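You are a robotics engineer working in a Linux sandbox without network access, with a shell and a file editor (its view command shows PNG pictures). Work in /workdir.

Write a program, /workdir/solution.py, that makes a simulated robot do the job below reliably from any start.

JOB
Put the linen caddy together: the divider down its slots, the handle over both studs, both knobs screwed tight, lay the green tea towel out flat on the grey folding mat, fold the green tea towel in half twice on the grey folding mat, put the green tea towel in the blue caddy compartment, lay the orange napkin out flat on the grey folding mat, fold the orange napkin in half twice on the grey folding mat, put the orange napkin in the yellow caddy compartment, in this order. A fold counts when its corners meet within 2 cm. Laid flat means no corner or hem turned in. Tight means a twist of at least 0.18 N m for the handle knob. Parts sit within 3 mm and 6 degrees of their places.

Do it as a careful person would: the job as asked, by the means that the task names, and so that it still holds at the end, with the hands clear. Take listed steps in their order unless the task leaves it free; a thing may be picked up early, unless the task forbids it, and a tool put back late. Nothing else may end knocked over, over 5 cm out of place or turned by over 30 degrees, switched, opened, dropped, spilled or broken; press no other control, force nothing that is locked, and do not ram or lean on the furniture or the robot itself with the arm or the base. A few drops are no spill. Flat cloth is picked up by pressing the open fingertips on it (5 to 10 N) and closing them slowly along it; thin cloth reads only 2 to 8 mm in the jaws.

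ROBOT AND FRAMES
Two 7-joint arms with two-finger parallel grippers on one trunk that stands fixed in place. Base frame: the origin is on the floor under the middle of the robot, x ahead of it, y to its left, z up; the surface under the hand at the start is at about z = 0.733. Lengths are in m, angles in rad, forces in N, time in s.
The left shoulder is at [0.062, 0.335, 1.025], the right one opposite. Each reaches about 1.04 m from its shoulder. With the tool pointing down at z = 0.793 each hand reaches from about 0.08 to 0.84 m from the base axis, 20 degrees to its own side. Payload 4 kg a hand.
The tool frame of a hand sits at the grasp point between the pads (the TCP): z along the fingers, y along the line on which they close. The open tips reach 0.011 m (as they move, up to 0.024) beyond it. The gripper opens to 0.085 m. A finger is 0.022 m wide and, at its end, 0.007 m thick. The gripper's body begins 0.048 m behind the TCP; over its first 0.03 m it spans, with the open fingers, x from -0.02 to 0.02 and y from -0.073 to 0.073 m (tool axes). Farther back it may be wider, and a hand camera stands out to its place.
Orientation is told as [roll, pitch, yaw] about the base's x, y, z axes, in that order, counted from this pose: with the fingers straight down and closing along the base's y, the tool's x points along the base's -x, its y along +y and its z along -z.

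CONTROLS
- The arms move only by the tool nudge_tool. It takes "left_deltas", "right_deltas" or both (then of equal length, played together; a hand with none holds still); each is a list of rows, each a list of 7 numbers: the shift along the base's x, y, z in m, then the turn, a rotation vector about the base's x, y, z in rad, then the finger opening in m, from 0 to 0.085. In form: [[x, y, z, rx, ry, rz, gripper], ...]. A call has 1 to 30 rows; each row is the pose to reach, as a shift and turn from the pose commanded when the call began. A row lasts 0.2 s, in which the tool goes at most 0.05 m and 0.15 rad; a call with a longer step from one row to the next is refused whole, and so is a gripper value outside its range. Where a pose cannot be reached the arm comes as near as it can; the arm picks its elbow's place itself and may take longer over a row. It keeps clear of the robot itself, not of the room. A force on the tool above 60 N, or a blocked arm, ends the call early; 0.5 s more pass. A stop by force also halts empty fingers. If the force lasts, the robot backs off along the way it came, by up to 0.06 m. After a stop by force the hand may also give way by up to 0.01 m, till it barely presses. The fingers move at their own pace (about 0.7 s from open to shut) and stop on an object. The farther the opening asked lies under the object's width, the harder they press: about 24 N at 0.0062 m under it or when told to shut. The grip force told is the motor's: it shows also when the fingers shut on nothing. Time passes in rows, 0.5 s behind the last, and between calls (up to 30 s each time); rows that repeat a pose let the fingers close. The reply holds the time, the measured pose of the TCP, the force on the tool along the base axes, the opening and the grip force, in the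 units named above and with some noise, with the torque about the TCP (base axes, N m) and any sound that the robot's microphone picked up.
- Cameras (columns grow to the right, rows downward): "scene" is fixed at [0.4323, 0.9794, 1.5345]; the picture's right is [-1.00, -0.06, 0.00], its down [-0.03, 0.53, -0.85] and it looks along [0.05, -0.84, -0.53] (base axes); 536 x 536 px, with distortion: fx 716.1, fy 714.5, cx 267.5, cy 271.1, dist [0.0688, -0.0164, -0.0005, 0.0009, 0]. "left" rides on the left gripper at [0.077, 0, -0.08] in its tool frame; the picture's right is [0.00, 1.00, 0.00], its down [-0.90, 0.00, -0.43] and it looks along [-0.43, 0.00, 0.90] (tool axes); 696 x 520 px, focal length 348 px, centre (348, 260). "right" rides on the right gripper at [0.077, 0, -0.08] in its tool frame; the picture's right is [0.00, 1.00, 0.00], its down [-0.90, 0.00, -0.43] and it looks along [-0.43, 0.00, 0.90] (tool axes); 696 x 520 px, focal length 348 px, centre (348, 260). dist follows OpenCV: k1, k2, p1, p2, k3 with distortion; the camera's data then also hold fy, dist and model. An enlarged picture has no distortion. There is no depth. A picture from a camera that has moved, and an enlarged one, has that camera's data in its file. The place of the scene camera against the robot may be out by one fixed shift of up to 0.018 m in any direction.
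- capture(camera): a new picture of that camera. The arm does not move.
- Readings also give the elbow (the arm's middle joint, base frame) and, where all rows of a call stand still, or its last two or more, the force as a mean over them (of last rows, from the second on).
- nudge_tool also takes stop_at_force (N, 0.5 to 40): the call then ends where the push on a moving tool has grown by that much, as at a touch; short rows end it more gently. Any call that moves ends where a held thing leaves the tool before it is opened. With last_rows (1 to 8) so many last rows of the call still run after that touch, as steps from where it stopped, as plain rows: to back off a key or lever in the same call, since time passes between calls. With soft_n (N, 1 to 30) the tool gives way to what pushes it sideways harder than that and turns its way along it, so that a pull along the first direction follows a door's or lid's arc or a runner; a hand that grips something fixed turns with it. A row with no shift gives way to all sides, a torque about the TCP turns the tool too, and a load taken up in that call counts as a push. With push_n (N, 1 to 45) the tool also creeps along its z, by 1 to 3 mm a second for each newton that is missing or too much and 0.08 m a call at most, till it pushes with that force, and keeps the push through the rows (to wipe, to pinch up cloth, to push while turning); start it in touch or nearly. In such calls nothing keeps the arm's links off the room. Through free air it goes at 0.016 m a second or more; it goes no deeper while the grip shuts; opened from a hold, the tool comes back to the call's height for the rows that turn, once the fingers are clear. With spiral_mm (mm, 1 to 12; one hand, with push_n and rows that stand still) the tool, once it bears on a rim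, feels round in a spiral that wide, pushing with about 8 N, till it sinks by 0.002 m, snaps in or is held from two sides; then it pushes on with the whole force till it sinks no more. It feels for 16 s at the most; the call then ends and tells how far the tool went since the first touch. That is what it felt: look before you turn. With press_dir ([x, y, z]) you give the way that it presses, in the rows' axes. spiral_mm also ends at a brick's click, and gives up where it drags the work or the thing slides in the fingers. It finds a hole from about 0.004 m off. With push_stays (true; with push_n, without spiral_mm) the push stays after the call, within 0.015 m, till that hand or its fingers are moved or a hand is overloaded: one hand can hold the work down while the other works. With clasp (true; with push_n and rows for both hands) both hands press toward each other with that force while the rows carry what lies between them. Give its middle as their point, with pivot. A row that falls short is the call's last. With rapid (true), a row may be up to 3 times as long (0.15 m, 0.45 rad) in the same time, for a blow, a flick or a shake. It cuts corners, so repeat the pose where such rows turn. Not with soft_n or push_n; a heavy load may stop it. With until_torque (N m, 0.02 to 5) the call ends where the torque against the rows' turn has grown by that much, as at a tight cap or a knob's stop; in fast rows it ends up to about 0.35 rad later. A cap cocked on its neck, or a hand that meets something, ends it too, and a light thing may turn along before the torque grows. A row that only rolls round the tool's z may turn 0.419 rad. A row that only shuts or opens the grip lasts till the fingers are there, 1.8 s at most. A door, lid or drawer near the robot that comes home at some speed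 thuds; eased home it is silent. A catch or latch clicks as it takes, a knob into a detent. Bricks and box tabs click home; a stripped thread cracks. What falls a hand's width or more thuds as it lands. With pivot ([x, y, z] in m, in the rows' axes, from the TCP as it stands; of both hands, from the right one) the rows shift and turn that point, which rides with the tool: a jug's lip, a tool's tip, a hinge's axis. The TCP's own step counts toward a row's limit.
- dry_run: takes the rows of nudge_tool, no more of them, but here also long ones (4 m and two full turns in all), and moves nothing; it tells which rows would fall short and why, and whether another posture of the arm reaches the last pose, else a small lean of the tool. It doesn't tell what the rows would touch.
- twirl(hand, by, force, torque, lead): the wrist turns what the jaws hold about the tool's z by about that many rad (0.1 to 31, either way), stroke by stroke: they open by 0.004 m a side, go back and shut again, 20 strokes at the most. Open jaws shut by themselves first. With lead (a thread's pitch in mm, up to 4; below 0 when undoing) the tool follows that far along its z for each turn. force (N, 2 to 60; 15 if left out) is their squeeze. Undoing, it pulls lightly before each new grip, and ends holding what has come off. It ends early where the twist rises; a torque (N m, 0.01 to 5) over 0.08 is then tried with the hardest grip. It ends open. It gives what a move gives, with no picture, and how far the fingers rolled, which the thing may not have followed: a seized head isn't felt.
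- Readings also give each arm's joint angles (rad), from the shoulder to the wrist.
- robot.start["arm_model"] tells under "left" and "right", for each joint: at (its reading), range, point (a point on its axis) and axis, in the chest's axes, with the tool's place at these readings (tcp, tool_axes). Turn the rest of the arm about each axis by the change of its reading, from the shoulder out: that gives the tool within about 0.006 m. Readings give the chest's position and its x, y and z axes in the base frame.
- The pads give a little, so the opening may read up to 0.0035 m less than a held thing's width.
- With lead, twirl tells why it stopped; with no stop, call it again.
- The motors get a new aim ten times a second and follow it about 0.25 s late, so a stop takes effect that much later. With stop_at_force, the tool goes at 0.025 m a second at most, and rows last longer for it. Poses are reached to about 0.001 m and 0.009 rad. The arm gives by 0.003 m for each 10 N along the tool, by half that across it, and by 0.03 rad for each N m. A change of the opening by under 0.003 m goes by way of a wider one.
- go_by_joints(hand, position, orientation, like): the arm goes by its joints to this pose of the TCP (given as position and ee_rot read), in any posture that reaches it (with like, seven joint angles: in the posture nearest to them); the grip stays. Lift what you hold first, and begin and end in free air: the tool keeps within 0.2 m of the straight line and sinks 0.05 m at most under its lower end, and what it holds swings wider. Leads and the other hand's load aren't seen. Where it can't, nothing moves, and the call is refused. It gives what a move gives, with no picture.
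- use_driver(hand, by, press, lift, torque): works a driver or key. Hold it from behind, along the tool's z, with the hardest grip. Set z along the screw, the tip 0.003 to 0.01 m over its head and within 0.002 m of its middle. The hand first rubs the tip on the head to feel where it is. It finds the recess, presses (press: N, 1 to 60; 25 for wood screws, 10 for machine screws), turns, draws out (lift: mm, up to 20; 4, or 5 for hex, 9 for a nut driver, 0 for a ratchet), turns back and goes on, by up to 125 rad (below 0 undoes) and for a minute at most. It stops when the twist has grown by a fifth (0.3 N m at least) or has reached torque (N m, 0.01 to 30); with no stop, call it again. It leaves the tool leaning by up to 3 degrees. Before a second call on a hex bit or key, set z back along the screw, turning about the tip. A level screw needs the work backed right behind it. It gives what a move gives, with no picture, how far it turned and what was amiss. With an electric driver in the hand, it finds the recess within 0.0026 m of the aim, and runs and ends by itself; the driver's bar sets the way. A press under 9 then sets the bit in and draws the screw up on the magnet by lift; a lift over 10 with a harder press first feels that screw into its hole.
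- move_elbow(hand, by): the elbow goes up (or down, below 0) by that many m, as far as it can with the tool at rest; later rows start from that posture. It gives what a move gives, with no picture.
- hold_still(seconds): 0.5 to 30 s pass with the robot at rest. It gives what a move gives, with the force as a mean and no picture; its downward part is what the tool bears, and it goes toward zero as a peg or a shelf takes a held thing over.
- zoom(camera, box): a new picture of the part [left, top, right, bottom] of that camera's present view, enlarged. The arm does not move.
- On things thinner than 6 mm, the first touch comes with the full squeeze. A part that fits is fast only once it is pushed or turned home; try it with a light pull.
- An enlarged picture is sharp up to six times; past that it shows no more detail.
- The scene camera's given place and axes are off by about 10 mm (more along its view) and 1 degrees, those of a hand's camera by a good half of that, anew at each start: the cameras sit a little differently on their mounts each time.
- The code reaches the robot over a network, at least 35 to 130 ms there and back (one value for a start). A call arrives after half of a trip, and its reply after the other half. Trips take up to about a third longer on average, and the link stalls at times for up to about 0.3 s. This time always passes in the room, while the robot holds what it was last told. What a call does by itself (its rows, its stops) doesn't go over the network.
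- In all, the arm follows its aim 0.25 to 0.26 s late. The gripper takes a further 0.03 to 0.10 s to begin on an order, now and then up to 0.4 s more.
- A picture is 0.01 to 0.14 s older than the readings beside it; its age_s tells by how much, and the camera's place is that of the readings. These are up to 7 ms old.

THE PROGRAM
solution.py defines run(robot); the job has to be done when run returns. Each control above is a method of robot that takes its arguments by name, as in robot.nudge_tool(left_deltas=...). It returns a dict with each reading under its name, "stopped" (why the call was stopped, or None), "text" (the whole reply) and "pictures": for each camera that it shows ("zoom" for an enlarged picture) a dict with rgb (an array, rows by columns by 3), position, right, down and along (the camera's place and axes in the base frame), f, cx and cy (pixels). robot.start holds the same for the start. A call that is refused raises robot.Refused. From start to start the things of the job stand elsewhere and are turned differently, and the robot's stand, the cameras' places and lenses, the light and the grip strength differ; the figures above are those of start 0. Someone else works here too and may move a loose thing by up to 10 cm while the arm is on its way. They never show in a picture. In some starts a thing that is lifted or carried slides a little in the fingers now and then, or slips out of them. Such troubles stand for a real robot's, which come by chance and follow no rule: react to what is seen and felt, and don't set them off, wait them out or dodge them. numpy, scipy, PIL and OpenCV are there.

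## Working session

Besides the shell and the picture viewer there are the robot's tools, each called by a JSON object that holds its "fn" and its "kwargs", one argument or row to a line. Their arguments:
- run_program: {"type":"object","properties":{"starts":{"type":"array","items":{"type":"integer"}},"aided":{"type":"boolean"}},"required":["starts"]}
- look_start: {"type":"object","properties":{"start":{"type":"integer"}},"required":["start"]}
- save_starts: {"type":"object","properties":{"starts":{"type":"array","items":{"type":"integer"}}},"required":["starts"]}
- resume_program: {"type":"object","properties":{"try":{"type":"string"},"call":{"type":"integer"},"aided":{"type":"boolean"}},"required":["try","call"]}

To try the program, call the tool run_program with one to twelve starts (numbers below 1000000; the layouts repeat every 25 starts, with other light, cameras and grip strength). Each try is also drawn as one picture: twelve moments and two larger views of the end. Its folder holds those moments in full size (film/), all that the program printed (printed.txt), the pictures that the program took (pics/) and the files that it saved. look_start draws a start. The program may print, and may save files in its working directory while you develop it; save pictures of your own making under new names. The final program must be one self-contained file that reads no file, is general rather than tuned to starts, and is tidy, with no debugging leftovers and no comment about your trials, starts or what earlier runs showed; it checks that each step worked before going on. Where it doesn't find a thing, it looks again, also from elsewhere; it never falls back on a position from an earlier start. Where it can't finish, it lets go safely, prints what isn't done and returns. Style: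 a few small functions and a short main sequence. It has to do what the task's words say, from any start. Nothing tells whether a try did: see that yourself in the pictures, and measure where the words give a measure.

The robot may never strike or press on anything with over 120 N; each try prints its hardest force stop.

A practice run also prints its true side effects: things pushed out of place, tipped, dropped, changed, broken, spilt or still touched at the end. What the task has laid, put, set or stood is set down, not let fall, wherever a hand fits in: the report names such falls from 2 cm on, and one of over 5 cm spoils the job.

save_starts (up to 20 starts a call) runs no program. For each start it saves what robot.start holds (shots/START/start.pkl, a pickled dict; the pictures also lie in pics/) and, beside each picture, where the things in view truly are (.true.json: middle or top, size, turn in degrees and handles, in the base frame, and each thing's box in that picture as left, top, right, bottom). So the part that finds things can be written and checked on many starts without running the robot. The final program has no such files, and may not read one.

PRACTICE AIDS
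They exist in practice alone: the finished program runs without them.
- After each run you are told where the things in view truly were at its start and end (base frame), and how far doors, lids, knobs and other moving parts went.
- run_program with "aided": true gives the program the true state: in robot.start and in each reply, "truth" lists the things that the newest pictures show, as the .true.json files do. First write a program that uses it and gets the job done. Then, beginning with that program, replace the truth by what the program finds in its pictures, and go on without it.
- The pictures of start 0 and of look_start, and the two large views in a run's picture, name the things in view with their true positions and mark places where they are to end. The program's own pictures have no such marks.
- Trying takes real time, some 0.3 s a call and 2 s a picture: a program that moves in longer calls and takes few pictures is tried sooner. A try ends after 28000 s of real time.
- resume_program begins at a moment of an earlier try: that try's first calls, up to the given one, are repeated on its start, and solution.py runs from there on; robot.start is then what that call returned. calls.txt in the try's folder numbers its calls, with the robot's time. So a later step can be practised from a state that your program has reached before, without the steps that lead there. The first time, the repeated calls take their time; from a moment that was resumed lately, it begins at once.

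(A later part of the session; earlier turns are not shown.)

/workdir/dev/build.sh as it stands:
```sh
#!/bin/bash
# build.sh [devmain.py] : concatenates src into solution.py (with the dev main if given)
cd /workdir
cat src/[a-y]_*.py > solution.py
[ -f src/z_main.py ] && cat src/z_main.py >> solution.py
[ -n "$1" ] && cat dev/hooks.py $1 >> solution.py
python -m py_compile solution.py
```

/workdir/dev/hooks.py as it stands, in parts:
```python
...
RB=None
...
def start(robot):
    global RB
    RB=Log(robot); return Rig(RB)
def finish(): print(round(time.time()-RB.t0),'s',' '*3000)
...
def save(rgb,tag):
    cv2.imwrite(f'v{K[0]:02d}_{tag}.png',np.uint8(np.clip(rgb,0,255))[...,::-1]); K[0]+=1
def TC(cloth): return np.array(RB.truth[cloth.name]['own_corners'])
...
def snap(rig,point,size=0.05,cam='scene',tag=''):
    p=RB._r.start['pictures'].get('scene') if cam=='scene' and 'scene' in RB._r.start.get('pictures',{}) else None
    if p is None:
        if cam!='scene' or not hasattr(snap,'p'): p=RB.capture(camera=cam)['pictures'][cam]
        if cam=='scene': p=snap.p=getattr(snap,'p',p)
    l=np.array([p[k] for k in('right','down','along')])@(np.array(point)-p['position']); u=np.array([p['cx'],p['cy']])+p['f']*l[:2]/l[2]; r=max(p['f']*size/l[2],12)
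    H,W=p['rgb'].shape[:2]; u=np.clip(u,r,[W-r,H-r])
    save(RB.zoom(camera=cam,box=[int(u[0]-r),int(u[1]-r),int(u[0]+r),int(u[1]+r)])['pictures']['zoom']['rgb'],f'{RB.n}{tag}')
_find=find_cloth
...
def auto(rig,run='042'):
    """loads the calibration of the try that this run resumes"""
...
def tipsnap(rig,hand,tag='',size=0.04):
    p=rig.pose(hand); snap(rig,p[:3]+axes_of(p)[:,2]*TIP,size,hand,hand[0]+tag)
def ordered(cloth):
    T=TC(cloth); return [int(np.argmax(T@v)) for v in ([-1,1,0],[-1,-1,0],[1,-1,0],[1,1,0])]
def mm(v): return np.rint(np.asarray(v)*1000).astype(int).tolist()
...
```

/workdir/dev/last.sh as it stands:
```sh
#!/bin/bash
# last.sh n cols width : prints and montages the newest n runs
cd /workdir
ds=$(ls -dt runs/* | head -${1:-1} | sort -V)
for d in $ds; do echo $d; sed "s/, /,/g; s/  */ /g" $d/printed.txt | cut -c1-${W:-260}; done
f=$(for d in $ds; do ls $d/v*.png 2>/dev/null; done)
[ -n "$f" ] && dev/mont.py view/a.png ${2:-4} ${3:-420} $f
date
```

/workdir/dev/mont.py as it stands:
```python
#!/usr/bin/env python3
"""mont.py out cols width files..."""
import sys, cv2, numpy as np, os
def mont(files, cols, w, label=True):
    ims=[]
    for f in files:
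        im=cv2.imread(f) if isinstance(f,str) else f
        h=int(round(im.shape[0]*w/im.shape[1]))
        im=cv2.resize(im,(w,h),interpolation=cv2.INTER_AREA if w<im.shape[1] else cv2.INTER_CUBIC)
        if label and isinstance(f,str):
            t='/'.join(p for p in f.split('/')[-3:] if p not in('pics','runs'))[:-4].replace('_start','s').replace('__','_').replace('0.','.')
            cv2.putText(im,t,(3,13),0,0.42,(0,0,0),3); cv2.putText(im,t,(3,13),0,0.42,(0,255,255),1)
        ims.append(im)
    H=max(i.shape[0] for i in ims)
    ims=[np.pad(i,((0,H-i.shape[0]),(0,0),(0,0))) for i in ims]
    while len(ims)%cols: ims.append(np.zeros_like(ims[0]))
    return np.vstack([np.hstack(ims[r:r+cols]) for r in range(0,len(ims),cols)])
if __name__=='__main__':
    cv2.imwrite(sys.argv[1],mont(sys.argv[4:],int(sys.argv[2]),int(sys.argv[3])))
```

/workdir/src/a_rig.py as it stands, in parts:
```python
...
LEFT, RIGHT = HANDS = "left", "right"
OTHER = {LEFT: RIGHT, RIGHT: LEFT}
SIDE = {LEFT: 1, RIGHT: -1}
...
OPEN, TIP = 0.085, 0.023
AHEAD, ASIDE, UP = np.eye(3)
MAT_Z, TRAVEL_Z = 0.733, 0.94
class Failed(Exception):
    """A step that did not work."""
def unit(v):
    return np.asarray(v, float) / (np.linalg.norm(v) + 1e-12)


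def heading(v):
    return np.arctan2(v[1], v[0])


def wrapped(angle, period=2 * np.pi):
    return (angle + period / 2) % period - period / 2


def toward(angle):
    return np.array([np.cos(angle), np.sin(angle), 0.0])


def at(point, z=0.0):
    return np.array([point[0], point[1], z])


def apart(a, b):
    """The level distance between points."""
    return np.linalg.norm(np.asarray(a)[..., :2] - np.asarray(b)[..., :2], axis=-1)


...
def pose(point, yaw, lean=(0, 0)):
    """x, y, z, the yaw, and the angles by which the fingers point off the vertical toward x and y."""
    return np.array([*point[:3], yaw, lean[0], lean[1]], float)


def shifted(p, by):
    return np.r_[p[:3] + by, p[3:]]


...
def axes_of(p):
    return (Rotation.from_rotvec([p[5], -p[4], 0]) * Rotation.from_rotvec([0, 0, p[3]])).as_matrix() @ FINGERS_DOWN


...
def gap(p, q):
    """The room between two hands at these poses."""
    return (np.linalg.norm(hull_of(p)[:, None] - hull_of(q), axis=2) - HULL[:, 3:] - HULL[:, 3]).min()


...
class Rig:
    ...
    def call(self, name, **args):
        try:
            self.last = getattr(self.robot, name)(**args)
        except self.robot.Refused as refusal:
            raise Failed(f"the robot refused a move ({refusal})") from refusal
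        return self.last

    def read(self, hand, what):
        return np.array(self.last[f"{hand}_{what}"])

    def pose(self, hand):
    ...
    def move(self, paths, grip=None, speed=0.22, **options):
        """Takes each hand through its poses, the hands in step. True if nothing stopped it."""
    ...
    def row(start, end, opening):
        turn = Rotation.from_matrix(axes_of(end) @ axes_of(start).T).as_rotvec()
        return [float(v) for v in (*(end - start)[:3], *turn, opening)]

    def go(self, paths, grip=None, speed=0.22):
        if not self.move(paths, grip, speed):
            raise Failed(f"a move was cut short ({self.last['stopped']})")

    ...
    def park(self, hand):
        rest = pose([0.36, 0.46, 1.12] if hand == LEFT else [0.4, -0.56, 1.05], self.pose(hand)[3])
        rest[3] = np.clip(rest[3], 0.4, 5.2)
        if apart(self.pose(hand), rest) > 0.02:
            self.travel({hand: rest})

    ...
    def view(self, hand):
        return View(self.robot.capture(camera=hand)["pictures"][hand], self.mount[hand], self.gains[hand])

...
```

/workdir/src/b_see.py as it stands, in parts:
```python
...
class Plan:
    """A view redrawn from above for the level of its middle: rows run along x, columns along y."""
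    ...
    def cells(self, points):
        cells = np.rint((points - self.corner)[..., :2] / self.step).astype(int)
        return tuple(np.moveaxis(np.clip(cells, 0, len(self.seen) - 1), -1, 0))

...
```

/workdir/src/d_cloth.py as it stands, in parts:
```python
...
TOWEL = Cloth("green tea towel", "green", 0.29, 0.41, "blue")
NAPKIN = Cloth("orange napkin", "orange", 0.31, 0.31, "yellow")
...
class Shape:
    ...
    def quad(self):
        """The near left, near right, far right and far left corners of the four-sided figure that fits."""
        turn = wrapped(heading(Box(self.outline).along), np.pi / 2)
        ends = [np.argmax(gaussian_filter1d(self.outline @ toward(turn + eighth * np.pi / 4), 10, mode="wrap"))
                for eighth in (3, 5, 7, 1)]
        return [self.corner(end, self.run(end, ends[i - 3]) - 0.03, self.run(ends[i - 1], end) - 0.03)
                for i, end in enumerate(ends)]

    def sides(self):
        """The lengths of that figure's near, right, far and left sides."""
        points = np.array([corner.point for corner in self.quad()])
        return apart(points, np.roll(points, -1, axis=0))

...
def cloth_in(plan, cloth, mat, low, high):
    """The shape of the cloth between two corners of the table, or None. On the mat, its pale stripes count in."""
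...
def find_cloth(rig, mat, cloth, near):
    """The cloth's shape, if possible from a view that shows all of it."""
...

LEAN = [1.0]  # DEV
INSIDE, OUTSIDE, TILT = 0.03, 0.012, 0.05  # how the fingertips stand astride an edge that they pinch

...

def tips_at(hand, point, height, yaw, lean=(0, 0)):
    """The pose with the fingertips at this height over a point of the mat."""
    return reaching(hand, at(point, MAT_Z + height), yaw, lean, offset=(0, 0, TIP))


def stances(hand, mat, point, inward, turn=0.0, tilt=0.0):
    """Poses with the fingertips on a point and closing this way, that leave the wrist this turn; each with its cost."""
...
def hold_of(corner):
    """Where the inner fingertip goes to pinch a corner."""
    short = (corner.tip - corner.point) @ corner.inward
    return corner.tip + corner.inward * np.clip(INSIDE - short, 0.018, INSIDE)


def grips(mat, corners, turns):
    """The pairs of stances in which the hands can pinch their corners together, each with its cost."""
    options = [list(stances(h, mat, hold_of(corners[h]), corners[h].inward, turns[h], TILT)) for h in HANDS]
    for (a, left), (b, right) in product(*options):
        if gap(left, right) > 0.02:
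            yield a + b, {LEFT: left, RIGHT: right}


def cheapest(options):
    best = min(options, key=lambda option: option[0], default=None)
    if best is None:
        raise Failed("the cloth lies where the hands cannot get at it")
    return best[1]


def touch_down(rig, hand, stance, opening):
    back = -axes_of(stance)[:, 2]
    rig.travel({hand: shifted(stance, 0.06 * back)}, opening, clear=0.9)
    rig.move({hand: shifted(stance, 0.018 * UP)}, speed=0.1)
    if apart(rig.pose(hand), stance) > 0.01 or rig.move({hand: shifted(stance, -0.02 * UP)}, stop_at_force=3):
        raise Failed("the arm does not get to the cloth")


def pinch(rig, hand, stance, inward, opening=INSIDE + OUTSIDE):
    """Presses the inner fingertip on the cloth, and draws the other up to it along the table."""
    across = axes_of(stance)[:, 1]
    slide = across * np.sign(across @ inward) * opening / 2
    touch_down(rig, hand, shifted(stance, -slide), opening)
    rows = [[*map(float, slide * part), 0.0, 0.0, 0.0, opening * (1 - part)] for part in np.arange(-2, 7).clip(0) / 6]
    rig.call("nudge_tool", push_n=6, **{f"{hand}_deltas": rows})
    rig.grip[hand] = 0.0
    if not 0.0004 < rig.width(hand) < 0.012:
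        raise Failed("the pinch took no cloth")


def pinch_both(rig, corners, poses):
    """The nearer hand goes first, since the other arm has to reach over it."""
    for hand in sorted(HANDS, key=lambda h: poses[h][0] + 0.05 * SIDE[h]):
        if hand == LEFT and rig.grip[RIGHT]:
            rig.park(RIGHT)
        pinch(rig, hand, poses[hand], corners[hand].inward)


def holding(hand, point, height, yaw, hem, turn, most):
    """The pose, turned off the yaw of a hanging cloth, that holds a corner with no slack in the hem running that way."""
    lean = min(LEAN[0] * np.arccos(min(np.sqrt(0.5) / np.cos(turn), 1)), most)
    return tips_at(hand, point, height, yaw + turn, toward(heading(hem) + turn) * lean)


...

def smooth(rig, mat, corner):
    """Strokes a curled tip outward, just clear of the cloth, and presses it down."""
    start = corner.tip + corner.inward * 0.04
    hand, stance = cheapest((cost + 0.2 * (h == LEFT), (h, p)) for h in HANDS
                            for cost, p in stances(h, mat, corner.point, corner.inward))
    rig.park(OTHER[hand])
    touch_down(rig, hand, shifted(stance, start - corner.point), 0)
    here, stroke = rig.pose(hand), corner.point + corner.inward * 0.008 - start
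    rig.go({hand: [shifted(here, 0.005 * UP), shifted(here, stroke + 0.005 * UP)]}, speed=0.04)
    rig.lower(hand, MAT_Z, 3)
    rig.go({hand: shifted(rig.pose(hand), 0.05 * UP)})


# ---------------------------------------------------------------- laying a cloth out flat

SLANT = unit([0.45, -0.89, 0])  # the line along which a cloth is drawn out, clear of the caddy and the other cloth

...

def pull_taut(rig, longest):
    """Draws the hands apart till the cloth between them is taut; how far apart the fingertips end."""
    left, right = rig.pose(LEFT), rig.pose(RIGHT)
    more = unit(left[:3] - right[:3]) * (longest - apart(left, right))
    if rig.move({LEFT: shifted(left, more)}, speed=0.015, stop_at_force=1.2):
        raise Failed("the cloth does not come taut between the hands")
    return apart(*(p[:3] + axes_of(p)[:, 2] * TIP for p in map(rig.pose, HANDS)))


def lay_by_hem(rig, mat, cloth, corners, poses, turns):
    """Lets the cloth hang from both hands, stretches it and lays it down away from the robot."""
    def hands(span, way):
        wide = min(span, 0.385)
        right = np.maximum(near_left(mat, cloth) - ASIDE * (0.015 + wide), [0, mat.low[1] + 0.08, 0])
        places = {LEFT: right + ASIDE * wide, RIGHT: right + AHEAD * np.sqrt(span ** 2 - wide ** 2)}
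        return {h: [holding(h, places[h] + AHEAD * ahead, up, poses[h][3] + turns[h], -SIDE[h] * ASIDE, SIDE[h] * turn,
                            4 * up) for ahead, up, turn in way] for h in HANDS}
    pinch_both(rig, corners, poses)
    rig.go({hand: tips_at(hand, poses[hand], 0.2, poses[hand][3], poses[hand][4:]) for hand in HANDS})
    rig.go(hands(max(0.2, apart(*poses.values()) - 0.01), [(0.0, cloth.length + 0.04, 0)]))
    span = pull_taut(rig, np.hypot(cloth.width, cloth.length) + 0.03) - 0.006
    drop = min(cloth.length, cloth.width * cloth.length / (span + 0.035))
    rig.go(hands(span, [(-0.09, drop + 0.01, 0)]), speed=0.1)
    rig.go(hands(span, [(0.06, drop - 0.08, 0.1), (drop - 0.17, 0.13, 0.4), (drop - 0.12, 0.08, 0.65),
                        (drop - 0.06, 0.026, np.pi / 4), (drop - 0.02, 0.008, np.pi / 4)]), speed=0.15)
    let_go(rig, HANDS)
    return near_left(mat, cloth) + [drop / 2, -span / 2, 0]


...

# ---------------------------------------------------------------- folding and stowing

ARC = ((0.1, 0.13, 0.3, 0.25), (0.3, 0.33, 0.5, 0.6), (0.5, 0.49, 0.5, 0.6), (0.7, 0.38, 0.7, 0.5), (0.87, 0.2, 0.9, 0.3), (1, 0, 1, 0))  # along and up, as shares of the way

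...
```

```bash
cd /workdir && python - <<'E'
s=open('src/d_cloth.py').read()
i=s.index('\n\n# ---------------------------------------------------------------- folding and stowing')
s=s[:i]
s=s.replace("LEAN = [1.0]  # DEV\n","").replace("LEAN[0] * ","")
open('src/d_cloth.py','w').write(s)
E
cat > src/e_fold.py <<'E'


# ---------------------------------------------------------------- folding

# The corners of the quad that the hands take and those that they are to meet, the left hand's lean, and how far the
# fingertips stay above a plain fall of the cloth.
Fold = namedtuple("Fold", "takes meets lean rise")
FOLDS = Fold((3, 2), (0, 1), (0, 0), 0.019), Fold((1, 2), (0, 3), (0.2, -0.45), 0.026)


def hem_ends(corners, inset, span):
    """Where fingertips that are this far apart hold a hem that ends at these corners."""
    points = [corners[hand].point + corners[hand].inward * inset * np.sqrt(2) for hand in HANDS]
    return {hand: np.mean(points, axis=0) + SIDE[hand] * unit(points[0] - points[1]) * span / 2 for hand in HANDS}


def corner_again(rig, mat, cloth, hand, corner):
    """A corner as the hand that comes to meet it sees it now."""
    plan = Plan(rig.view(hand), corner.point + corner.inward * 0.03, 0.09, 0.0015)
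    shape = cloth_in(plan, cloth, mat, corner.point - 0.12, corner.point + 0.12)
    if shape is None:
        return corner
    seen = shape.corner(np.argmin(gaussian_filter1d(shape.outline @ corner.inward, 5, mode="wrap")), 0.06, 0.06)
    square = abs(seen.angle - np.pi / 2) < 0.35 and seen.inward @ corner.inward > 0.95
    corner_again.log.append((plan, seen, square))  # DEV
    return corner._replace(point=seen.point) if square and apart(seen.point, corner.point) < 0.05 else corner


def fold(rig, mat, cloth, shape, how):
    """Carries a hem over, taut between the hands, so that its corners meet those of the hem opposite."""
    def hands(goals, inset, span, way):
        starts, ends = hem_ends(corners, inset, span), hem_ends(goals, inset, span)
        return {h: [tips_at(h, starts[h] + (ends[h] - starts[h]) * along, up, poses[h][3] + turns[h] * turn,
                            how.lean if h == LEFT else (0, 0)) for along, up, turn in way] for h in HANDS}
    corners, goals = ({hand: shape.quad()[i] for hand, i in zip(HANDS, which)} for which in (how.takes, how.meets))
    turns = {hand: wrapped(heading(-goals[hand].inward) - heading(corners[hand].inward)) for hand in HANDS}
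    hem = corners[LEFT].point - corners[RIGHT].point
    poses = cheapest((cost + 2 * apart(p[LEFT][4:], how.lean) + sum(SIDE[h] * toward(p[h][3]) @ hem > 0 for h in HANDS), p)
                     for cost, p in grips(mat, corners, turns))
    pinch_both(rig, corners, poses)
    width, reach = np.linalg.norm(hem), np.mean([apart(corners[h].point, goals[h].point) for h in HANDS])
    rig.go(hands(goals, 0.016, width - 0.032, [(0.03 / reach, 0.035, 0.25)]), speed=0.08)
    span = pull_taut(rig, width + 0.02) - 0.006
    inset = np.clip((width - span) / 2, 0.003, 0.015)
    reach -= 2 * inset
    rig.go(hands(goals, inset, span, [(0.045 / reach, 0.045, 0.3), (0.5, reach / 2 - 0.005, 0.5),
                                      (0.6, 0.4 * reach + how.rise, 0.55), (1 - 0.08 / reach, 0.08 + how.rise, 0.62)]),
           speed=0.11)
    goals = {hand: corner_again(rig, mat, cloth, hand, goals[hand]) for hand in HANDS}
    rig.go(hands(goals, inset, span, [(1 - 0.04 / reach, 0.04 + how.rise, 0.7), (1 - 0.012 / reach, 0.012 + how.rise, 0.9),
                                      (1, how.rise / 2, 1)]), speed=0.08)
    let_go(rig, HANDS)
    return np.mean([goals[hand].point for hand in HANDS] + [shape.middle] * 2, axis=0)
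E
python - <<'E'
s=open('/workdir/src/d_cloth.py').read()
old=s[s.index('def pull_taut'):s.index('def lay_by_hem')]
new='''def pull_taut(rig, longest, share=0.5):
    """Draws the hands apart, the left by this share, till the cloth is taut; how far apart the fingertips end."""
    left, right = rig.pose(LEFT), rig.pose(RIGHT)
    more = unit(tips_of(left) - tips_of(right)) * (longest - apart(tips_of(left), tips_of(right)))
    paths = {LEFT: shifted(left, more * share), RIGHT: shifted(right, more * (share - 1))}
    if rig.move(paths, speed=0.015 * share, stop_at_force=1.2):
        raise Failed("the cloth does not come taut between the hands")
    return apart(*(tips_of(rig.pose(hand)) for hand in HANDS))


'''
s=s.replace(old,new).replace("np.hypot(cloth.width, cloth.length) + 0.03) - 0.006","np.hypot(cloth.width, cloth.length) + 0.03, 1) - 0.006")
s=s.replace('''def tips_at(''','''def tips_of(p):
    return p[:3] + axes_of(p)[:, 2] * TIP


def tips_at(''',1)
s=s.replace("if gap(left, right) > 0.02:","if gap(left, right) > 0.01:")
open('/workdir/src/d_cloth.py','w').write(s)
E
cat >> dev/hooks.py <<'E'
corner_again.log=[]
E
cat > dev/m_f.py <<'E'
_again=corner_again
def corner_again(rig,mat,cloth,hand,corner):
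    r=_again(rig,mat,cloth,hand,corner); T=TC(cloth); T=T[T[:,2]<0.77]; t=T[np.argmin(apart(T,corner.point))]
    print('again',mm(t-corner.point)[:2],mm(t-r.point)[:2],end=' ')
    if corner_again.log:
        pl,seen,ok=corner_again.log.pop(); im=np.ascontiguousarray(np.uint8(pl.rgb.clip(0,255))); cv2.circle(im,tuple(int(c) for c in pl.cells(seen.point)[::-1]),2,(255,0,0),1); save(im,f'{hand[0]}{ok}')
    return r
corner_again.log=[]
_let=let_go
def let_go(rig,hands):
    rig.view(RIGHT); T=TC(CL[0])[CL[1]]
    for h in hands:
        t=tips_of(rig.pose(h)); print(h[0],[mm(c-t) for c in T if apart(c,t)<0.06],end=' ')
    _let(rig,hands)
CL=[]
def run(robot):
    rig=start(robot)
    try:
        mat=auto(rig); rig.view(RIGHT)
        cloth=max((TOWEL,NAPKIN),key=lambda c:RB.truth.get(c.name,{}).get('lies_open',0))
        shape=_find(rig,mat,cloth,np.array(RB.truth[cloth.name]['centre'])); o=ordered(cloth); CL[:]=cloth,o
        print('seen',[mm(t-c.point)[:2] for t,c in zip(TC(cloth)[o],shape.quad())])
        for k,how in enumerate(FOLDS):
            T0=TC(cloth)[o]; near=fold(rig,mat,cloth,shape,how); print()
            for iron in (1,0):
                shape=find_cloth(rig,mat,cloth,near); T=TC(cloth)[o]
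                print(mm(T[[3,2,1]]-T[0]) if k else mm([T[3]-T[0],T[2]-T[1]]),'botmove',mm((T-T0)[:2-k,:2]),'sides',mm(shape.sides()))
                if iron:
                    for corner in shape.quad()[:2-k]: smooth(rig, mat, corner)
    except Exception: traceback.print_exc(file=sys.stdout,limit=-3)
    finish()
E
dev/build.sh dev/m_f.py
```

```text
(no output)
```

{"fn": "resume_program", "kwargs": {
  "try": "042_start11",
  "call": 205,
  "aided": true
}}

```text
start 11: the program ran to its end; ended at 569 s after 66 calls; force stops 0; side effects: none; picture: runs/059_start11/film.png
truly, at the start (base frame, m): caddy divider middle [0.327, -0.205, 0.761], turned 87.0 degrees; caddy handle middle [0.584, -0.222, 0.741], turned 6.0 degrees; handle knob middle [0.362, -0.456, 0.744], turned 138.0 degrees; handle knob middle [0.505, -0.376, 0.744], turned 36.0 degrees; green tea towel middle [0.294, 0.027, 0.747], its own corners [[0.287, 0.116, 0.731], [0.251, 0.057, 0.733], [0.389, -0.057, 0.734], [0.313, 0.005, 0.781]], 26% lying open; grey folding mat top [0.5, -0.285, 0.733], turned -90.0 degrees; blue caddy compartment top [0.378, -0.645, 0.736], turned -90.0 degrees; orange napkin middle [0.58, 0.085, 0.746], its own corners [[0.623, 0.095, 0.732], [0.668, 0.046, 0.734], [0.582, -0.029, 0.731], [0.518, 0.2, 0.732]], 31% lying open; yellow caddy compartment top [0.621, -0.645, 0.736], turned -90.0 degrees; linen caddy middle [0.49, -0.645, 0.805], turned -90.0 degrees; fountain tower middle [0.44, 0.278, 0.797], turned -90.0 degrees; fountain auger middle [0.535, 0.297, 0.819], turned -90.0 degrees; small tier middle [0.325, 0.293, 0.743], turned -90.0 degrees
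truly, at the end (base frame, m): caddy divider middle [0.51, -0.646, 0.764], turned 90.0 degrees; caddy handle middle [0.51, -0.645, 0.858], turned 90.0 degrees; handle knob middle [0.51, -0.762, 0.883], turned 138.0 degrees; handle knob middle [0.51, -0.528, 0.883], turned 36.0 degrees; green tea towel middle [0.413, -0.151, 0.738], its own corners [[0.323, -0.078, 0.736], [0.329, -0.08, 0.748], [0.308, -0.088, 0.743], [0.329, -0.072, 0.735]], 27% lying open; grey folding mat top [0.5, -0.285, 0.733], turned -90.0 degrees; blue caddy compartment top [0.378, -0.644, 0.736], turned -90.0 degrees; orange napkin middle [0.58, 0.084, 0.745], its own corners [[0.625, 0.094, 0.731], [0.668, 0.046, 0.732], [0.583, -0.028, 0.731], [0.517, 0.2, 0.732]], 31% lying open; yellow caddy compartment top [0.621, -0.645, 0.736], turned -90.0 degrees; fountain base middle [0.44, 0.533, 0.772], turned -90.0 degrees; fountain tower middle [0.44, 0.278, 0.797], turned -90.0 degrees; tier spacer middle [0.29, 0.492, 0.738], turned -90.0 degrees; fountain crown middle [0.3, 0.398, 0.742], turned -90.0 degrees; medium tier middle [0.425, 0.383, 0.743], turned -90.0 degrees; tier spacer middle [0.29, 0.572, 0.738], turned -90.0 degrees; fountain auger middle [0.535, 0.297, 0.819], turned -90.0 degrees
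```

{"fn": "resume_program", "kwargs": {
  "try": "042_start11",
  "call": 329,
  "aided": true
}}

```text
start 11: the program ran to its end; ended at 855 s after 66 calls; force stops 0; side effects: none; picture: runs/060_start11/film.png
truly, at the start (base frame, m): caddy divider middle [0.327, -0.205, 0.761], turned 87.0 degrees; caddy handle middle [0.584, -0.222, 0.741], turned 6.0 degrees; handle knob middle [0.362, -0.456, 0.744], turned 138.0 degrees; handle knob middle [0.505, -0.376, 0.744], turned 36.0 degrees; green tea towel middle [0.294, 0.027, 0.747], its own corners [[0.287, 0.116, 0.731], [0.251, 0.057, 0.733], [0.389, -0.057, 0.734], [0.313, 0.005, 0.781]], 26% lying open; grey folding mat top [0.5, -0.285, 0.733], turned -90.0 degrees; blue caddy compartment top [0.378, -0.645, 0.736], turned -90.0 degrees; orange napkin middle [0.58, 0.085, 0.746], its own corners [[0.623, 0.095, 0.732], [0.668, 0.046, 0.734], [0.582, -0.029, 0.731], [0.518, 0.2, 0.732]], 31% lying open; yellow caddy compartment top [0.621, -0.645, 0.736], turned -90.0 degrees; linen caddy middle [0.49, -0.645, 0.805], turned -90.0 degrees; fountain tower middle [0.44, 0.278, 0.797], turned -90.0 degrees; fountain auger middle [0.535, 0.297, 0.819], turned -90.0 degrees; small tier middle [0.325, 0.293, 0.743], turned -90.0 degrees
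truly, at the end (base frame, m): caddy divider middle [0.51, -0.646, 0.764], turned 90.0 degrees; caddy handle middle [0.51, -0.645, 0.858], turned 90.0 degrees; handle knob middle [0.51, -0.762, 0.883], turned 138.0 degrees; handle knob middle [0.51, -0.528, 0.883], turned 36.0 degrees; green tea towel middle [0.363, -0.644, 0.747], its own corners [[0.303, -0.749, 0.737], [0.275, -0.54, 0.75], [0.256, -0.543, 0.771], [0.269, -0.743, 0.751]], 32% lying open; grey folding mat top [0.5, -0.285, 0.733], turned -90.0 degrees; blue caddy compartment top [0.378, -0.644, 0.736], turned -90.0 degrees; orange napkin middle [0.443, -0.161, 0.737], its own corners [[0.371, -0.072, 0.735], [0.379, -0.078, 0.734], [0.414, -0.217, 0.736], [0.377, -0.08, 0.749]], 27% lying open; yellow caddy compartment top [0.621, -0.645, 0.736], turned -90.0 degrees; fountain base middle [0.44, 0.533, 0.772], turned -90.0 degrees; fountain tower middle [0.44, 0.278, 0.797], turned -90.0 degrees; fountain crown middle [0.3, 0.398, 0.742], turned -90.0 degrees; medium tier middle [0.425, 0.383, 0.743], turned -90.0 degrees; fountain auger middle [0.535, 0.297, 0.819], turned -90.0 degrees; small tier middle [0.325, 0.293, 0.743], turned -90.0 degrees; auger cap middle [0.53, 0.398, 0.742], turned -90.0 degrees
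```

```bash
cd /workdir && W=300 dev/last.sh 2 8 230
```

```text
runs/059_start11
042_start11
seen [[4,8],[-2,5],[-2,1],[-1,0]]
r1.6 l1.4 t27 again [22,9] [-2,7] again [-15,9] [-7,6] l [[-10,20,-11],[-3,-2,3]] r [[-21,-4,-7],[2,-2,17]] 
|2@23 o51_m14,14 [[-7,-10,7],[8,-11,-1]] botmove [[20,1],[-14,5]] sides [294,203,293,203]
|3@37 o51_m11,14 [[-6,-9,3],[7,-12,-1]] botmove [[19,1],[-14,5]] sides [294,203,293,203]
l2.1 r5.5 t17 again [1,5] [3,-4] again [-195,27] [-193,30] l [[-8,22,-12],[-7,-4,4],[3,-1,-4],[-14,14,-9]] r [] 
|6@58 o27_m25 [[-6,-7,2],[5,-17,18],[-7,-19,14]] botmove [[0,6]] sides [143,207,150,223]
|7@66 o27_m28 [[-6,-6,1],[0,-8,13],[-21,-16,8]] botmove [[0,6]] sides [146,208,150,225]
132 s 
runs/060_start11
042_start11
seen [[1,5],[3,4],[-3,1],[4,-11]]
r1.6 l1.3 t30 again [5,4] [-2,2] again [-5,5] [3,-6] l [[-13,11,-11],[-5,-4,6]] r [[-13,-13,-6],[5,-5,10]] 
|2@23 o50_m16,6 [[-1,-10,13],[4,-1,4]] botmove [[1,0],[-13,1]] sides [313,158,314,150]
|3@37 o50_m8,3 [[-5,-6,0],[2,-1,2]] botmove [[2,0],[-12,1]] sides [313,157,314,151]
l1.5 r1.7 t13 again [4,-1] [-2,-4] again [-142,2] [-142,12] l [[-10,15,-11],[7,-17,-5],[-16,15,-11]] r [] 
|6@58 o27 [[-9,6,1],[12,-21,22],[34,-139,1]] botmove [[-3,-1]] sides [171,157,156,154]
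|7@66 o27 [[-8,6,1],[-2,-2,15],[35,-139,2]] botmove [[-4,-1]] sides [170,156,158,156]
141 s 
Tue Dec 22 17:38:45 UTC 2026
```

View /workdir/view/a.png

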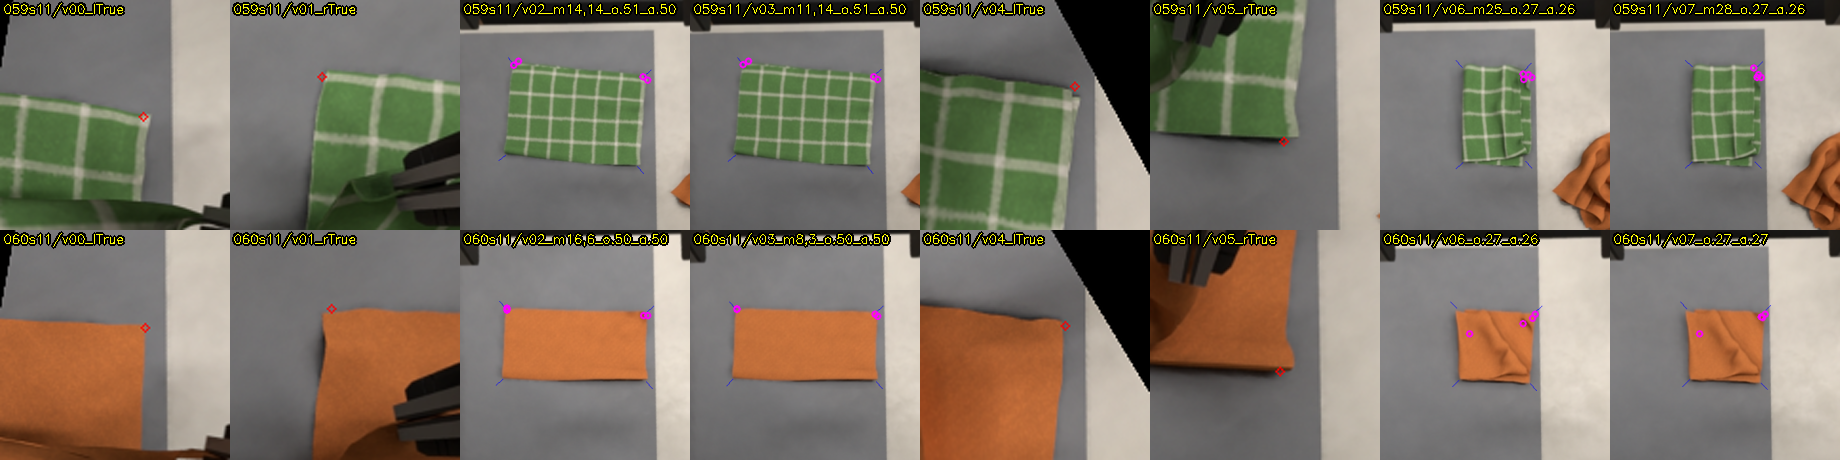

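```bash
cd /workdir
sed -i 's/^FOLDS = Fold((3, 2), (0, 1)/FOLDS = Fold((0, 1), (3, 2)/' src/e_fold.py
python - <<'E'
s=open('/workdir/dev/m_f.py').read()
s=s.replace("print(mm(T[[3,2,1]]-T[0]) if k else mm([T[3]-T[0],T[2]-T[1]]),'botmove',mm((T-T0)[:2-k,:2])","print(mm(T[[0,1,2]]-T[3]) if k else mm([T[0]-T[3],T[1]-T[2]]),'botmove',mm((T-T0)[::-1][:2-k,:2])")
s=s.replace("shape.quad()[:2-k]","shape.quad()[2+k:]")
s=s.replace("CL=[]","""CL=[]
_pb=pinch_both
def pinch_both(rig,corners,poses):
    T0=TC(CL[0]); _pb(rig,corners,poses)
    for h in HANDS: tipsnap(rig,h)
    print('moved',mm((TC(CL[0])-T0)[CL[1],:2]),end=' ')""")
open('/workdir/dev/m_f.py','w').write(s)
E
dev/build.sh dev/m_f.py
```

```text
(no output)
```

{"fn": "resume_program", "kwargs": {
  "try": "042_start11",
  "call": 205,
  "aided": true
}}

```text
start 11: the program ran to its end; ended at 557 s after 61 calls; force stops 1, the hardest at 61 N; side effects: green towel is still touched; picture: runs/061_start11/film.png
truly, at the start (base frame, m): caddy divider middle [0.327, -0.205, 0.761], turned 87.0 degrees; caddy handle middle [0.584, -0.222, 0.741], turned 6.0 degrees; handle knob middle [0.362, -0.456, 0.744], turned 138.0 degrees; handle knob middle [0.505, -0.376, 0.744], turned 36.0 degrees; green tea towel middle [0.294, 0.027, 0.747], its own corners [[0.287, 0.116, 0.731], [0.251, 0.057, 0.733], [0.389, -0.057, 0.734], [0.313, 0.005, 0.781]], 26% lying open; grey folding mat top [0.5, -0.285, 0.733], turned -90.0 degrees; blue caddy compartment top [0.378, -0.645, 0.736], turned -90.0 degrees; orange napkin middle [0.58, 0.085, 0.746], its own corners [[0.623, 0.095, 0.732], [0.668, 0.046, 0.734], [0.582, -0.029, 0.731], [0.518, 0.2, 0.732]], 31% lying open; yellow caddy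 compartment top [0.621, -0.645, 0.736], turned -90.0 degrees; linen caddy middle [0.49, -0.645, 0.805], turned -90.0 degrees; fountain tower middle [0.44, 0.278, 0.797], turned -90.0 degrees; fountain auger middle [0.535, 0.297, 0.819], turned -90.0 degrees; small tier middle [0.325, 0.293, 0.743], turned -90.0 degrees
truly, at the end (base frame, m): caddy divider middle [0.51, -0.646, 0.764], turned 90.0 degrees; caddy handle middle [0.51, -0.645, 0.858], turned 90.0 degrees; handle knob middle [0.51, -0.762, 0.883], turned 138.0 degrees; handle knob middle [0.51, -0.528, 0.883], turned 36.0 degrees; green tea towel middle [0.621, -0.174, 0.759], its own corners [[0.723, -0.097, 0.735], [0.59, -0.298, 0.746], [0.722, -0.143, 0.873], [0.736, -0.108, 0.736]], 32% lying open; grey folding mat top [0.5, -0.285, 0.733], turned -90.0 degrees; blue caddy compartment top [0.378, -0.644, 0.736], turned -90.0 degrees; orange napkin middle [0.58, 0.084, 0.745], its own corners [[0.625, 0.094, 0.731], [0.668, 0.046, 0.732], [0.583, -0.028, 0.731], [0.517, 0.2, 0.732]], 31% lying open; yellow caddy compartment top [0.621, -0.645, 0.736], turned -90.0 degrees; fountain tower middle [0.44, 0.278, 0.797], turned -90.0 degrees; fountain auger middle [0.535, 0.297, 0.819], turned -90.0 degrees
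```

{"fn": "resume_program", "kwargs": {
  "try": "042_start11",
  "call": 329,
  "aided": true
}}

```text
start 11: the program ran to its end; ended at 757 s after 16 calls; force stops 0; side effects: orange napkin is still touched; picture: runs/062_start11/film.png
truly, at the start (base frame, m): caddy divider middle [0.327, -0.205, 0.761], turned 87.0 degrees; caddy handle middle [0.584, -0.222, 0.741], turned 6.0 degrees; handle knob middle [0.362, -0.456, 0.744], turned 138.0 degrees; handle knob middle [0.505, -0.376, 0.744], turned 36.0 degrees; green tea towel middle [0.294, 0.027, 0.747], its own corners [[0.287, 0.116, 0.731], [0.251, 0.057, 0.733], [0.389, -0.057, 0.734], [0.313, 0.005, 0.781]], 26% lying open; grey folding mat top [0.5, -0.285, 0.733], turned -90.0 degrees; blue caddy compartment top [0.378, -0.645, 0.736], turned -90.0 degrees; orange napkin middle [0.58, 0.085, 0.746], its own corners [[0.623, 0.095, 0.732], [0.668, 0.046, 0.734], [0.582, -0.029, 0.731], [0.518, 0.2, 0.732]], 31% lying open; yellow caddy compartment top [0.621, -0.645, 0.736], turned -90.0 degrees; linen caddy middle [0.49, -0.645, 0.805], turned -90.0 degrees; fountain tower middle [0.44, 0.278, 0.797], turned -90.0 degrees; fountain auger middle [0.535, 0.297, 0.819], turned -90.0 degrees; small tier middle [0.325, 0.293, 0.743], turned -90.0 degrees
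truly, at the end (base frame, m): caddy divider middle [0.51, -0.646, 0.764], turned 90.0 degrees; caddy handle middle [0.51, -0.645, 0.858], turned 90.0 degrees; handle knob middle [0.51, -0.762, 0.883], turned 138.0 degrees; handle knob middle [0.51, -0.528, 0.883], turned 36.0 degrees; green tea towel middle [0.363, -0.644, 0.747], its own corners [[0.303, -0.749, 0.737], [0.275, -0.54, 0.75], [0.256, -0.543, 0.771], [0.269, -0.743, 0.751]], 32% lying open; grey folding mat top [0.5, -0.285, 0.733], turned -90.0 degrees; blue caddy compartment top [0.378, -0.644, 0.736], turned -90.0 degrees; orange napkin middle [0.536, -0.236, 0.735], its own corners [[0.69, -0.09, 0.74], [0.409, -0.098, 0.739], [0.385, -0.384, 0.734], [0.687, -0.39, 0.741]], 96% lying open; yellow caddy compartment top [0.621, -0.645, 0.736], turned -90.0 degrees; linen caddy middle [0.49, -0.644, 0.805], turned -90.0 degrees; fountain tower middle [0.44, 0.278, 0.797], turned -90.0 degrees; small tier middle [0.325, 0.293, 0.743], turned -90.0 degrees
```

```bash
cd /workdir && W=300 dev/last.sh 2 8 230
```

```text
runs/061_start11
042_start11
seen [[4,8],[-2,5],[-2,1],[-1,0]]
r2.2 l2.2 moved [[20,-26],[20,19],[-4,-4],[-2,-2]] t26 again [4,-3] [-2,6] again [-10,-2] [1,5] l [[-3,2,0],[12,22,-10]] r [[4,5,-3],[32,-14,5]] 
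|4@27 o50_m23,20 [[4,-20,10],[16,8,8]] botmove [[3,-7],[14,-9]] sides [289,204,288,203]
|5@42 o50_m17,19 [[14,-9,1],[17,6,7]] botmove [[5,-7],[15,-11]] sides [291,204,287,207]
l1.9 r1.6 moved [[-4,-5],[-16,22],[-15,8],[-4,-5]] t16 again [196,-3] [184,-24] again [-11,-8] [-16,8] Traceback (most recent call last):
 File "solution.py",line 1081,in run
 T0=TC(cloth)[o]; near=fold(rig,mat,cloth,shape,how); print()
 ~~~~^^^^^^^^^^^^^^^^^^^^^^^^^
 File "solution.py",line 943,in fold
 rig.go(hands(goals,inset,span,[(1 - 0.04 / reach,0.04 + how.rise,0.7),(1 - 0.012 / reach,0.012 + how.rise,0.9),
 ~~~~~~^^^^^^^^^^^^^^^^^^^^^^^^^^^^^^^^^^^^^^^^^^^^^^^^^^^^^^^^^^^^^^^^^^^^^^^^^^^^^^^^^^^^^^^^^^^^^^^^^^^^^^^^^^^^^^^^^
 (1,how.rise / 2,1)]),speed=0.08)
 ^^^^^^^^^^^^^^^^^^^^^^^^^^^^^^^^^^^
 File "solution.py",line 176,in go
 raise Failed(f"a move was cut short ({self.last['stopped']})")
<run_path>.Failed: a move was cut short (stopped in row 4 (right hand): the force on the tool passed its limit at 61 N (the readings are from after the stop); the commanded pose is now the measured one)
120 s 
runs/062_start11
042_start11
seen [[2,4],[3,3],[-3,1],[4,-11]]
r1.4 l1.6 moved [[23,-23],[15,19],[0,0],[0,0]] Traceback (most recent call last):
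 File "solution.py",line 1081,in run
 T0=TC(cloth)[o]; near=fold(rig,mat,cloth,shape,how); print()
 ~~~~^^^^^^^^^^^^^^^^^^^^^^^^^
 File "solution.py",line 935,in fold
 rig.go(hands(goals,0.016,width - 0.032,[(0.03 / reach,0.035,0.25)]),speed=0.08)
 ~~~~~~^^^^^^^^^^^^^^^^^^^^^^^^^^^^^^^^^^^^^^^^^^^^^^^^^^^^^^^^^^^^^^^^^^^^^^^^^^^^^^^
 File "solution.py",line 176,in go
 raise Failed(f"a move was cut short ({self.last['stopped']})")
<run_path>.Failed: a move was cut short (stopped in row 3 (right hand): the held thing left the tool; the commanded pose is now the measured one)
25 s 
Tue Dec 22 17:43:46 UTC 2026
```

View /workdir/view/a.png

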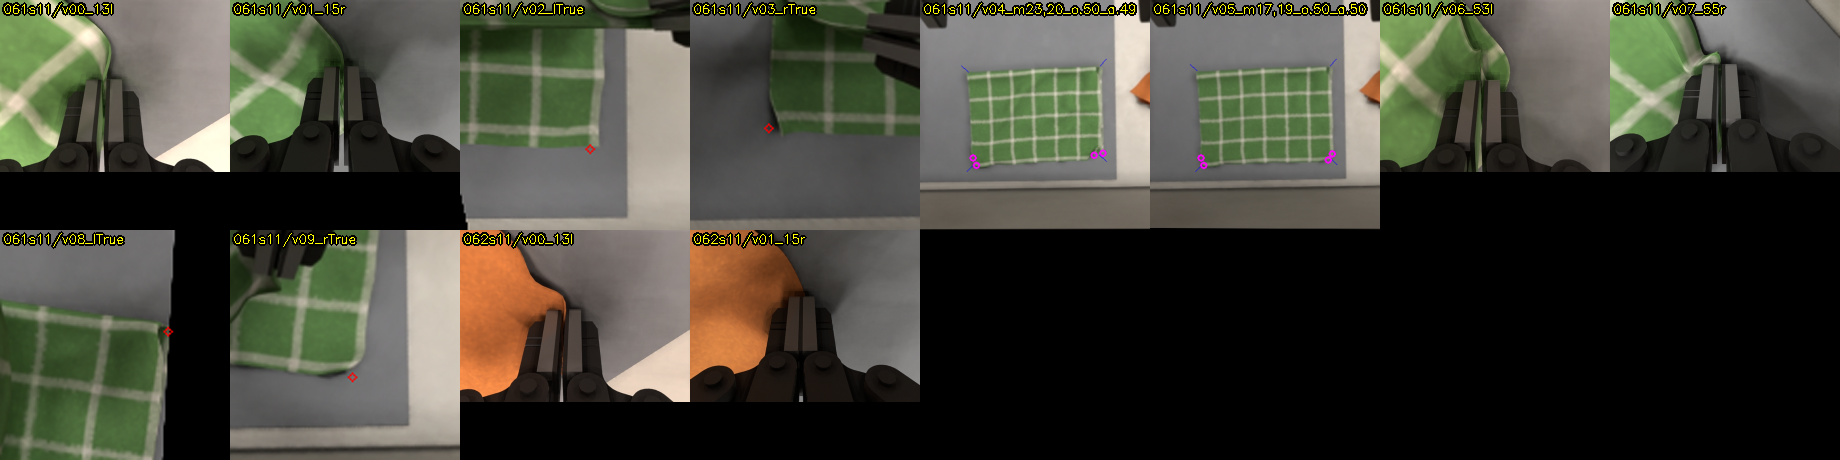

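```bash
cd /workdir && for r in 04[3-9] 05[0-4]; do for d in runs/${r}_start11; do if grep -q VARIANTS $d/solution.py; then echo $d; sed "s/, /,/g; s/  */ /g" $d/printed.txt | cut -c1-120; fi; done; done; grep -n "push_n" runs/061_start11/log.txt runs/062_start11/log.txt | cut -c1-260; grep -n "limit" runs/061_start11/log.txt | cut -c1-500
```

```text
runs/046_start11
042_start11
0.04 0.007 0.015 8
 2 z0 13 w2.6 held [1,0,-18] depth 38 after [21,18]
 0 z0 1 w2.1 held [5,0,-1] depth 57 after [50,0]
 3 z0 2 w1.7 held [4,0,-17] depth 38 after [6,12]
 1 z0 0 w2.2 held [-3,1,-3] depth 39 after [6,0]
0.032 0.007 0.015 8
 2 z0 18 w1.5 held [3,0,-16] depth 42 after [31,17]
 0 z0 8 w2.4 held [3,-1,-8] depth 43 after [31,7]
 3 z0 12 w1.5 held [-3,0,-14] depth 29 after [4,4]
 1 z0 0 w1.4 held [-5,1,1] depth 31 after [8,0]
118 s 
runs/047_start11
042_start11
0.046 -0.008 0.0 8
 2 z0 13 w2.6 held [0,-7,2] depth 45 after [15,5]
 0 z0 1 w2.1 held [9,-10,3] depth 49 after [24,0]
 3 z0 2 w2.0 held [1,8,2] depth 44 after [9,0]
 1 z0 0 w2.1 held [-7,7,3] depth 49 after [10,2]
0.04 0.007 0.0 8
 2 z0 6 w3.0 held [3,0,-7] depth 47 after [28,9]
 0 z0 0 w2.4 held [5,0,-1] depth 47 after [31,9]
 3 z0 1 w1.5 held [-5,0,0] depth 38 after [11,9]
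 1 z0 3 w1.7 held [3,0,-12] depth 42 after [9,2]
117 s 
runs/061_start11/log.txt:7:7 t=460.6 (2.8s) nudge_tool {'push_n': 6,'right_deltas': 9} | R p[0.3278,-0.3559,0.759] r[-0.051,-0.098,2.36] F[0.0,-1.0,3.6] M[-0.07,-0.02,0.01] o0.0022 g29.9 q7=0.152
runs/061_start11/log.txt:11:11 t=470.6 (3.1s) nudge_tool {'push_n': 6,'left_deltas': 9} | L p[0.3264,-0.1078,0.7584] r[-0.056,0.005,0.79] F[-1.6,1.0,4.5] M[0.01,0.01,0.02] o0.0023 g29.9 q7=1.393
runs/061_start11/log.txt:47:47 t=539.6 (4.3s) nudge_tool {'push_n': 6,'left_deltas': 9} | L p[0.552,-0.3598,0.7606] r[-0.052,0.501,2.381] F[-0.2,-0.5,5.6] M[-0.03,0.03,-0.01] o0.002 g30.1 q7=-0.326
runs/061_start11/log.txt:51:51 t=548.0 (4.3s) nudge_tool {'push_n': 6,'right_deltas': 9} | R p[0.7205,-0.3638,0.76] r[-0.052,0.305,-2.328] F[1.3,-1.5,4.0] M[0.03,-0.03,-0.02] o0.0016 g29.3 q7=1.26
runs/062_start11/log.txt:7:7 t=745.6 (3.0s) nudge_tool {'push_n': 6,'right_deltas': 9} | R p[0.397,-0.373,0.758] r[-0.054,0.002,2.354] F[-1.2,-0.7,6.6] M[-0.05,0.01,0.0] o0.0014 g29.5 q7=0.124
runs/062_start11/log.txt:11:11 t=755.4 (4.0s) nudge_tool {'push_n': 6,'left_deltas': 9} | L p[0.4008,-0.1013,0.7579] r[-0.058,0.002,0.778] F[-1.2,1.6,5.1] M[-0.01,-0.04,-0.03] o0.0017 g29.3 q7=1.428
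61:61 t=556.8 (3.3s) nudge_tool {'left_deltas': 9,'right_deltas': 9} | L p[0.5581,-0.149,0.8392] r[0.487,0.058,-2.841] F[-0.6,0.3,0.1] M[0.01,-0.06,-0.02] o0.002 g29.2 q7=-0.642 | R p[0.7113,-0.144,0.8887] r[-0.094,0.054,2.899] F[-0.9,1.1,1.5] M[-0.17,-0.02,0.05] o0.0016 g29.5 q7=-0.304 STOP:stopped in row 4 (right hand): the force on the tool passed its limit at 61 N (the readings are from after the stop); the commanded pose is now the measured one {'stops so far': '1,the hardest at 61 N','stop
```

```bash
cd /workdir && python - <<'E'
s=open('src/d_cloth.py').read()
old=s[s.index('def smooth'):s.index('# ---------------------------------------------------------------- laying a cloth')]
new='''def smooth(rig, mat, corner):
    """Holds a corner down with one fingertip while the other strokes its curled tip outward and presses it flat."""
    start = corner.point + corner.inward * 0.058
    hand, stance = cheapest((cost + 0.05 * (h == LEFT), (h, p)) for h in HANDS
                            for cost, p in stances(h, mat, start, corner.inward, 0, -0.06))
    rig.park(OTHER[hand])
    touch_down(rig, hand, stance, 0)
    here = rig.pose(hand)
    rows = [rig.row(here, shifted(here, -corner.inward * wide / 2 - UP * 1.8 * wide ** 2), wide)
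            for wide in np.linspace(0, 0.044, 8)]
    rig.call("nudge_tool", push_n=4, **{f"{hand}_deltas": rows})
    rig.go({hand: rig.pose(hand) + np.r_[0, 0, 0, 0, 0.09 * corner.inward[:2]]}, 0.044)
    rig.go({hand: shifted(rig.pose(hand), 0.05 * UP)})


'''
s=s.replace(old,new)
old=s[s.index('def grips'):s.index('def cheapest')]
new='''def grips(mat, corners, turns, tilts=(TILT, TILT)):
    """The pairs of stances in which the hands can pinch their corners together, each with its cost."""
    options = [list(stances(h, mat, hold_of(corners[h]), corners[h].inward, turns[h], t)) for h, t in zip(HANDS, tilts)]
    for (a, left), (b, right) in product(*options):
        if gap(left, right) > 0.01:
            yield a + b, {LEFT: left, RIGHT: right}


'''
s=s.replace(old,new)
s=s.replace('''for part in np.arange(-2, 7).clip(0) / 6]
    rig.call("nudge_tool", push_n=6,''','''for part in np.arange(-3, 8).clip(0) / 7]
    rig.call("nudge_tool", push_n=7,''')
open('src/d_cloth.py','w').write(s)
s=open('src/e_fold.py').read()
s=s.replace('"takes meets lean rise"','"takes meets tilts lean rise"')
s=s.replace("FOLDS = Fold((0, 1), (3, 2), (0, 0), 0.019), Fold((1, 2), (0, 3), (0.2, -0.45), 0.026)","FOLDS = Fold((0, 1), (3, 2), (0.015, 0.015), (0, 0), 0.019), Fold((1, 2), (0, 3), (TILT, 0.03), (0.42, -0.2), 0.026)")
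s=s.replace('''    turns = {hand: wrapped(heading(-goals[hand].inward) - heading(corners[hand].inward)) for hand in HANDS}
    hem = corners[LEFT].point - corners[RIGHT].point
''','''    hem, way = corners[LEFT].point - corners[RIGHT].point, unit(goals[LEFT].point - corners[LEFT].point)
    holds = {**corners, LEFT: corners[LEFT]._replace(inward=unit(corners[LEFT].inward + any(how.lean) * way),
                                                     tip=corners[LEFT].tip - any(how.lean) * 0.01 * unit(hem))}
    turns = {hand: 2 * wrapped(heading(way) - heading(holds[hand].inward)) for hand in HANDS}
''')
s=s.replace('''sum(SIDE[h] * toward(p[h][3]) @ hem > 0 for h in HANDS), p)
                     for cost, p in grips(mat, corners, turns))
    pinch_both(rig, corners, poses)''','''2 * apart(p[RIGHT][4:], (0, 0)), p)
                     for cost, p in grips(mat, holds, turns, how.tilts) if all(SIDE[h] * toward(p[h][3]) @ hem < 0 for h in HANDS))
    pinch_both(rig, holds, poses)''')
s=s.replace("hands(goals, 0.016, width - 0.032,","hands(goals, 0.024, width - 0.048,").replace("0.003, 0.015)","0.005, 0.025)")
open('src/e_fold.py','w').write(s)
s=open('dev/m_f.py').read()
s=s.replace("    _let(rig,hands)\n","    _let(rig,hands)\n    for h in hands: snap(rig,at(tips_of(rig.pose(h))+axes_of(rig.pose(h))[:,2]*0.06,MAT_Z),0.05,h,h[0]+'rel')\n")
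s=s.replace("    if corner_again.log:","    if 0:")
open('dev/m_f.py','w').write(s)
E
dev/build.sh dev/m_f.py
```

```text
(no output)
```

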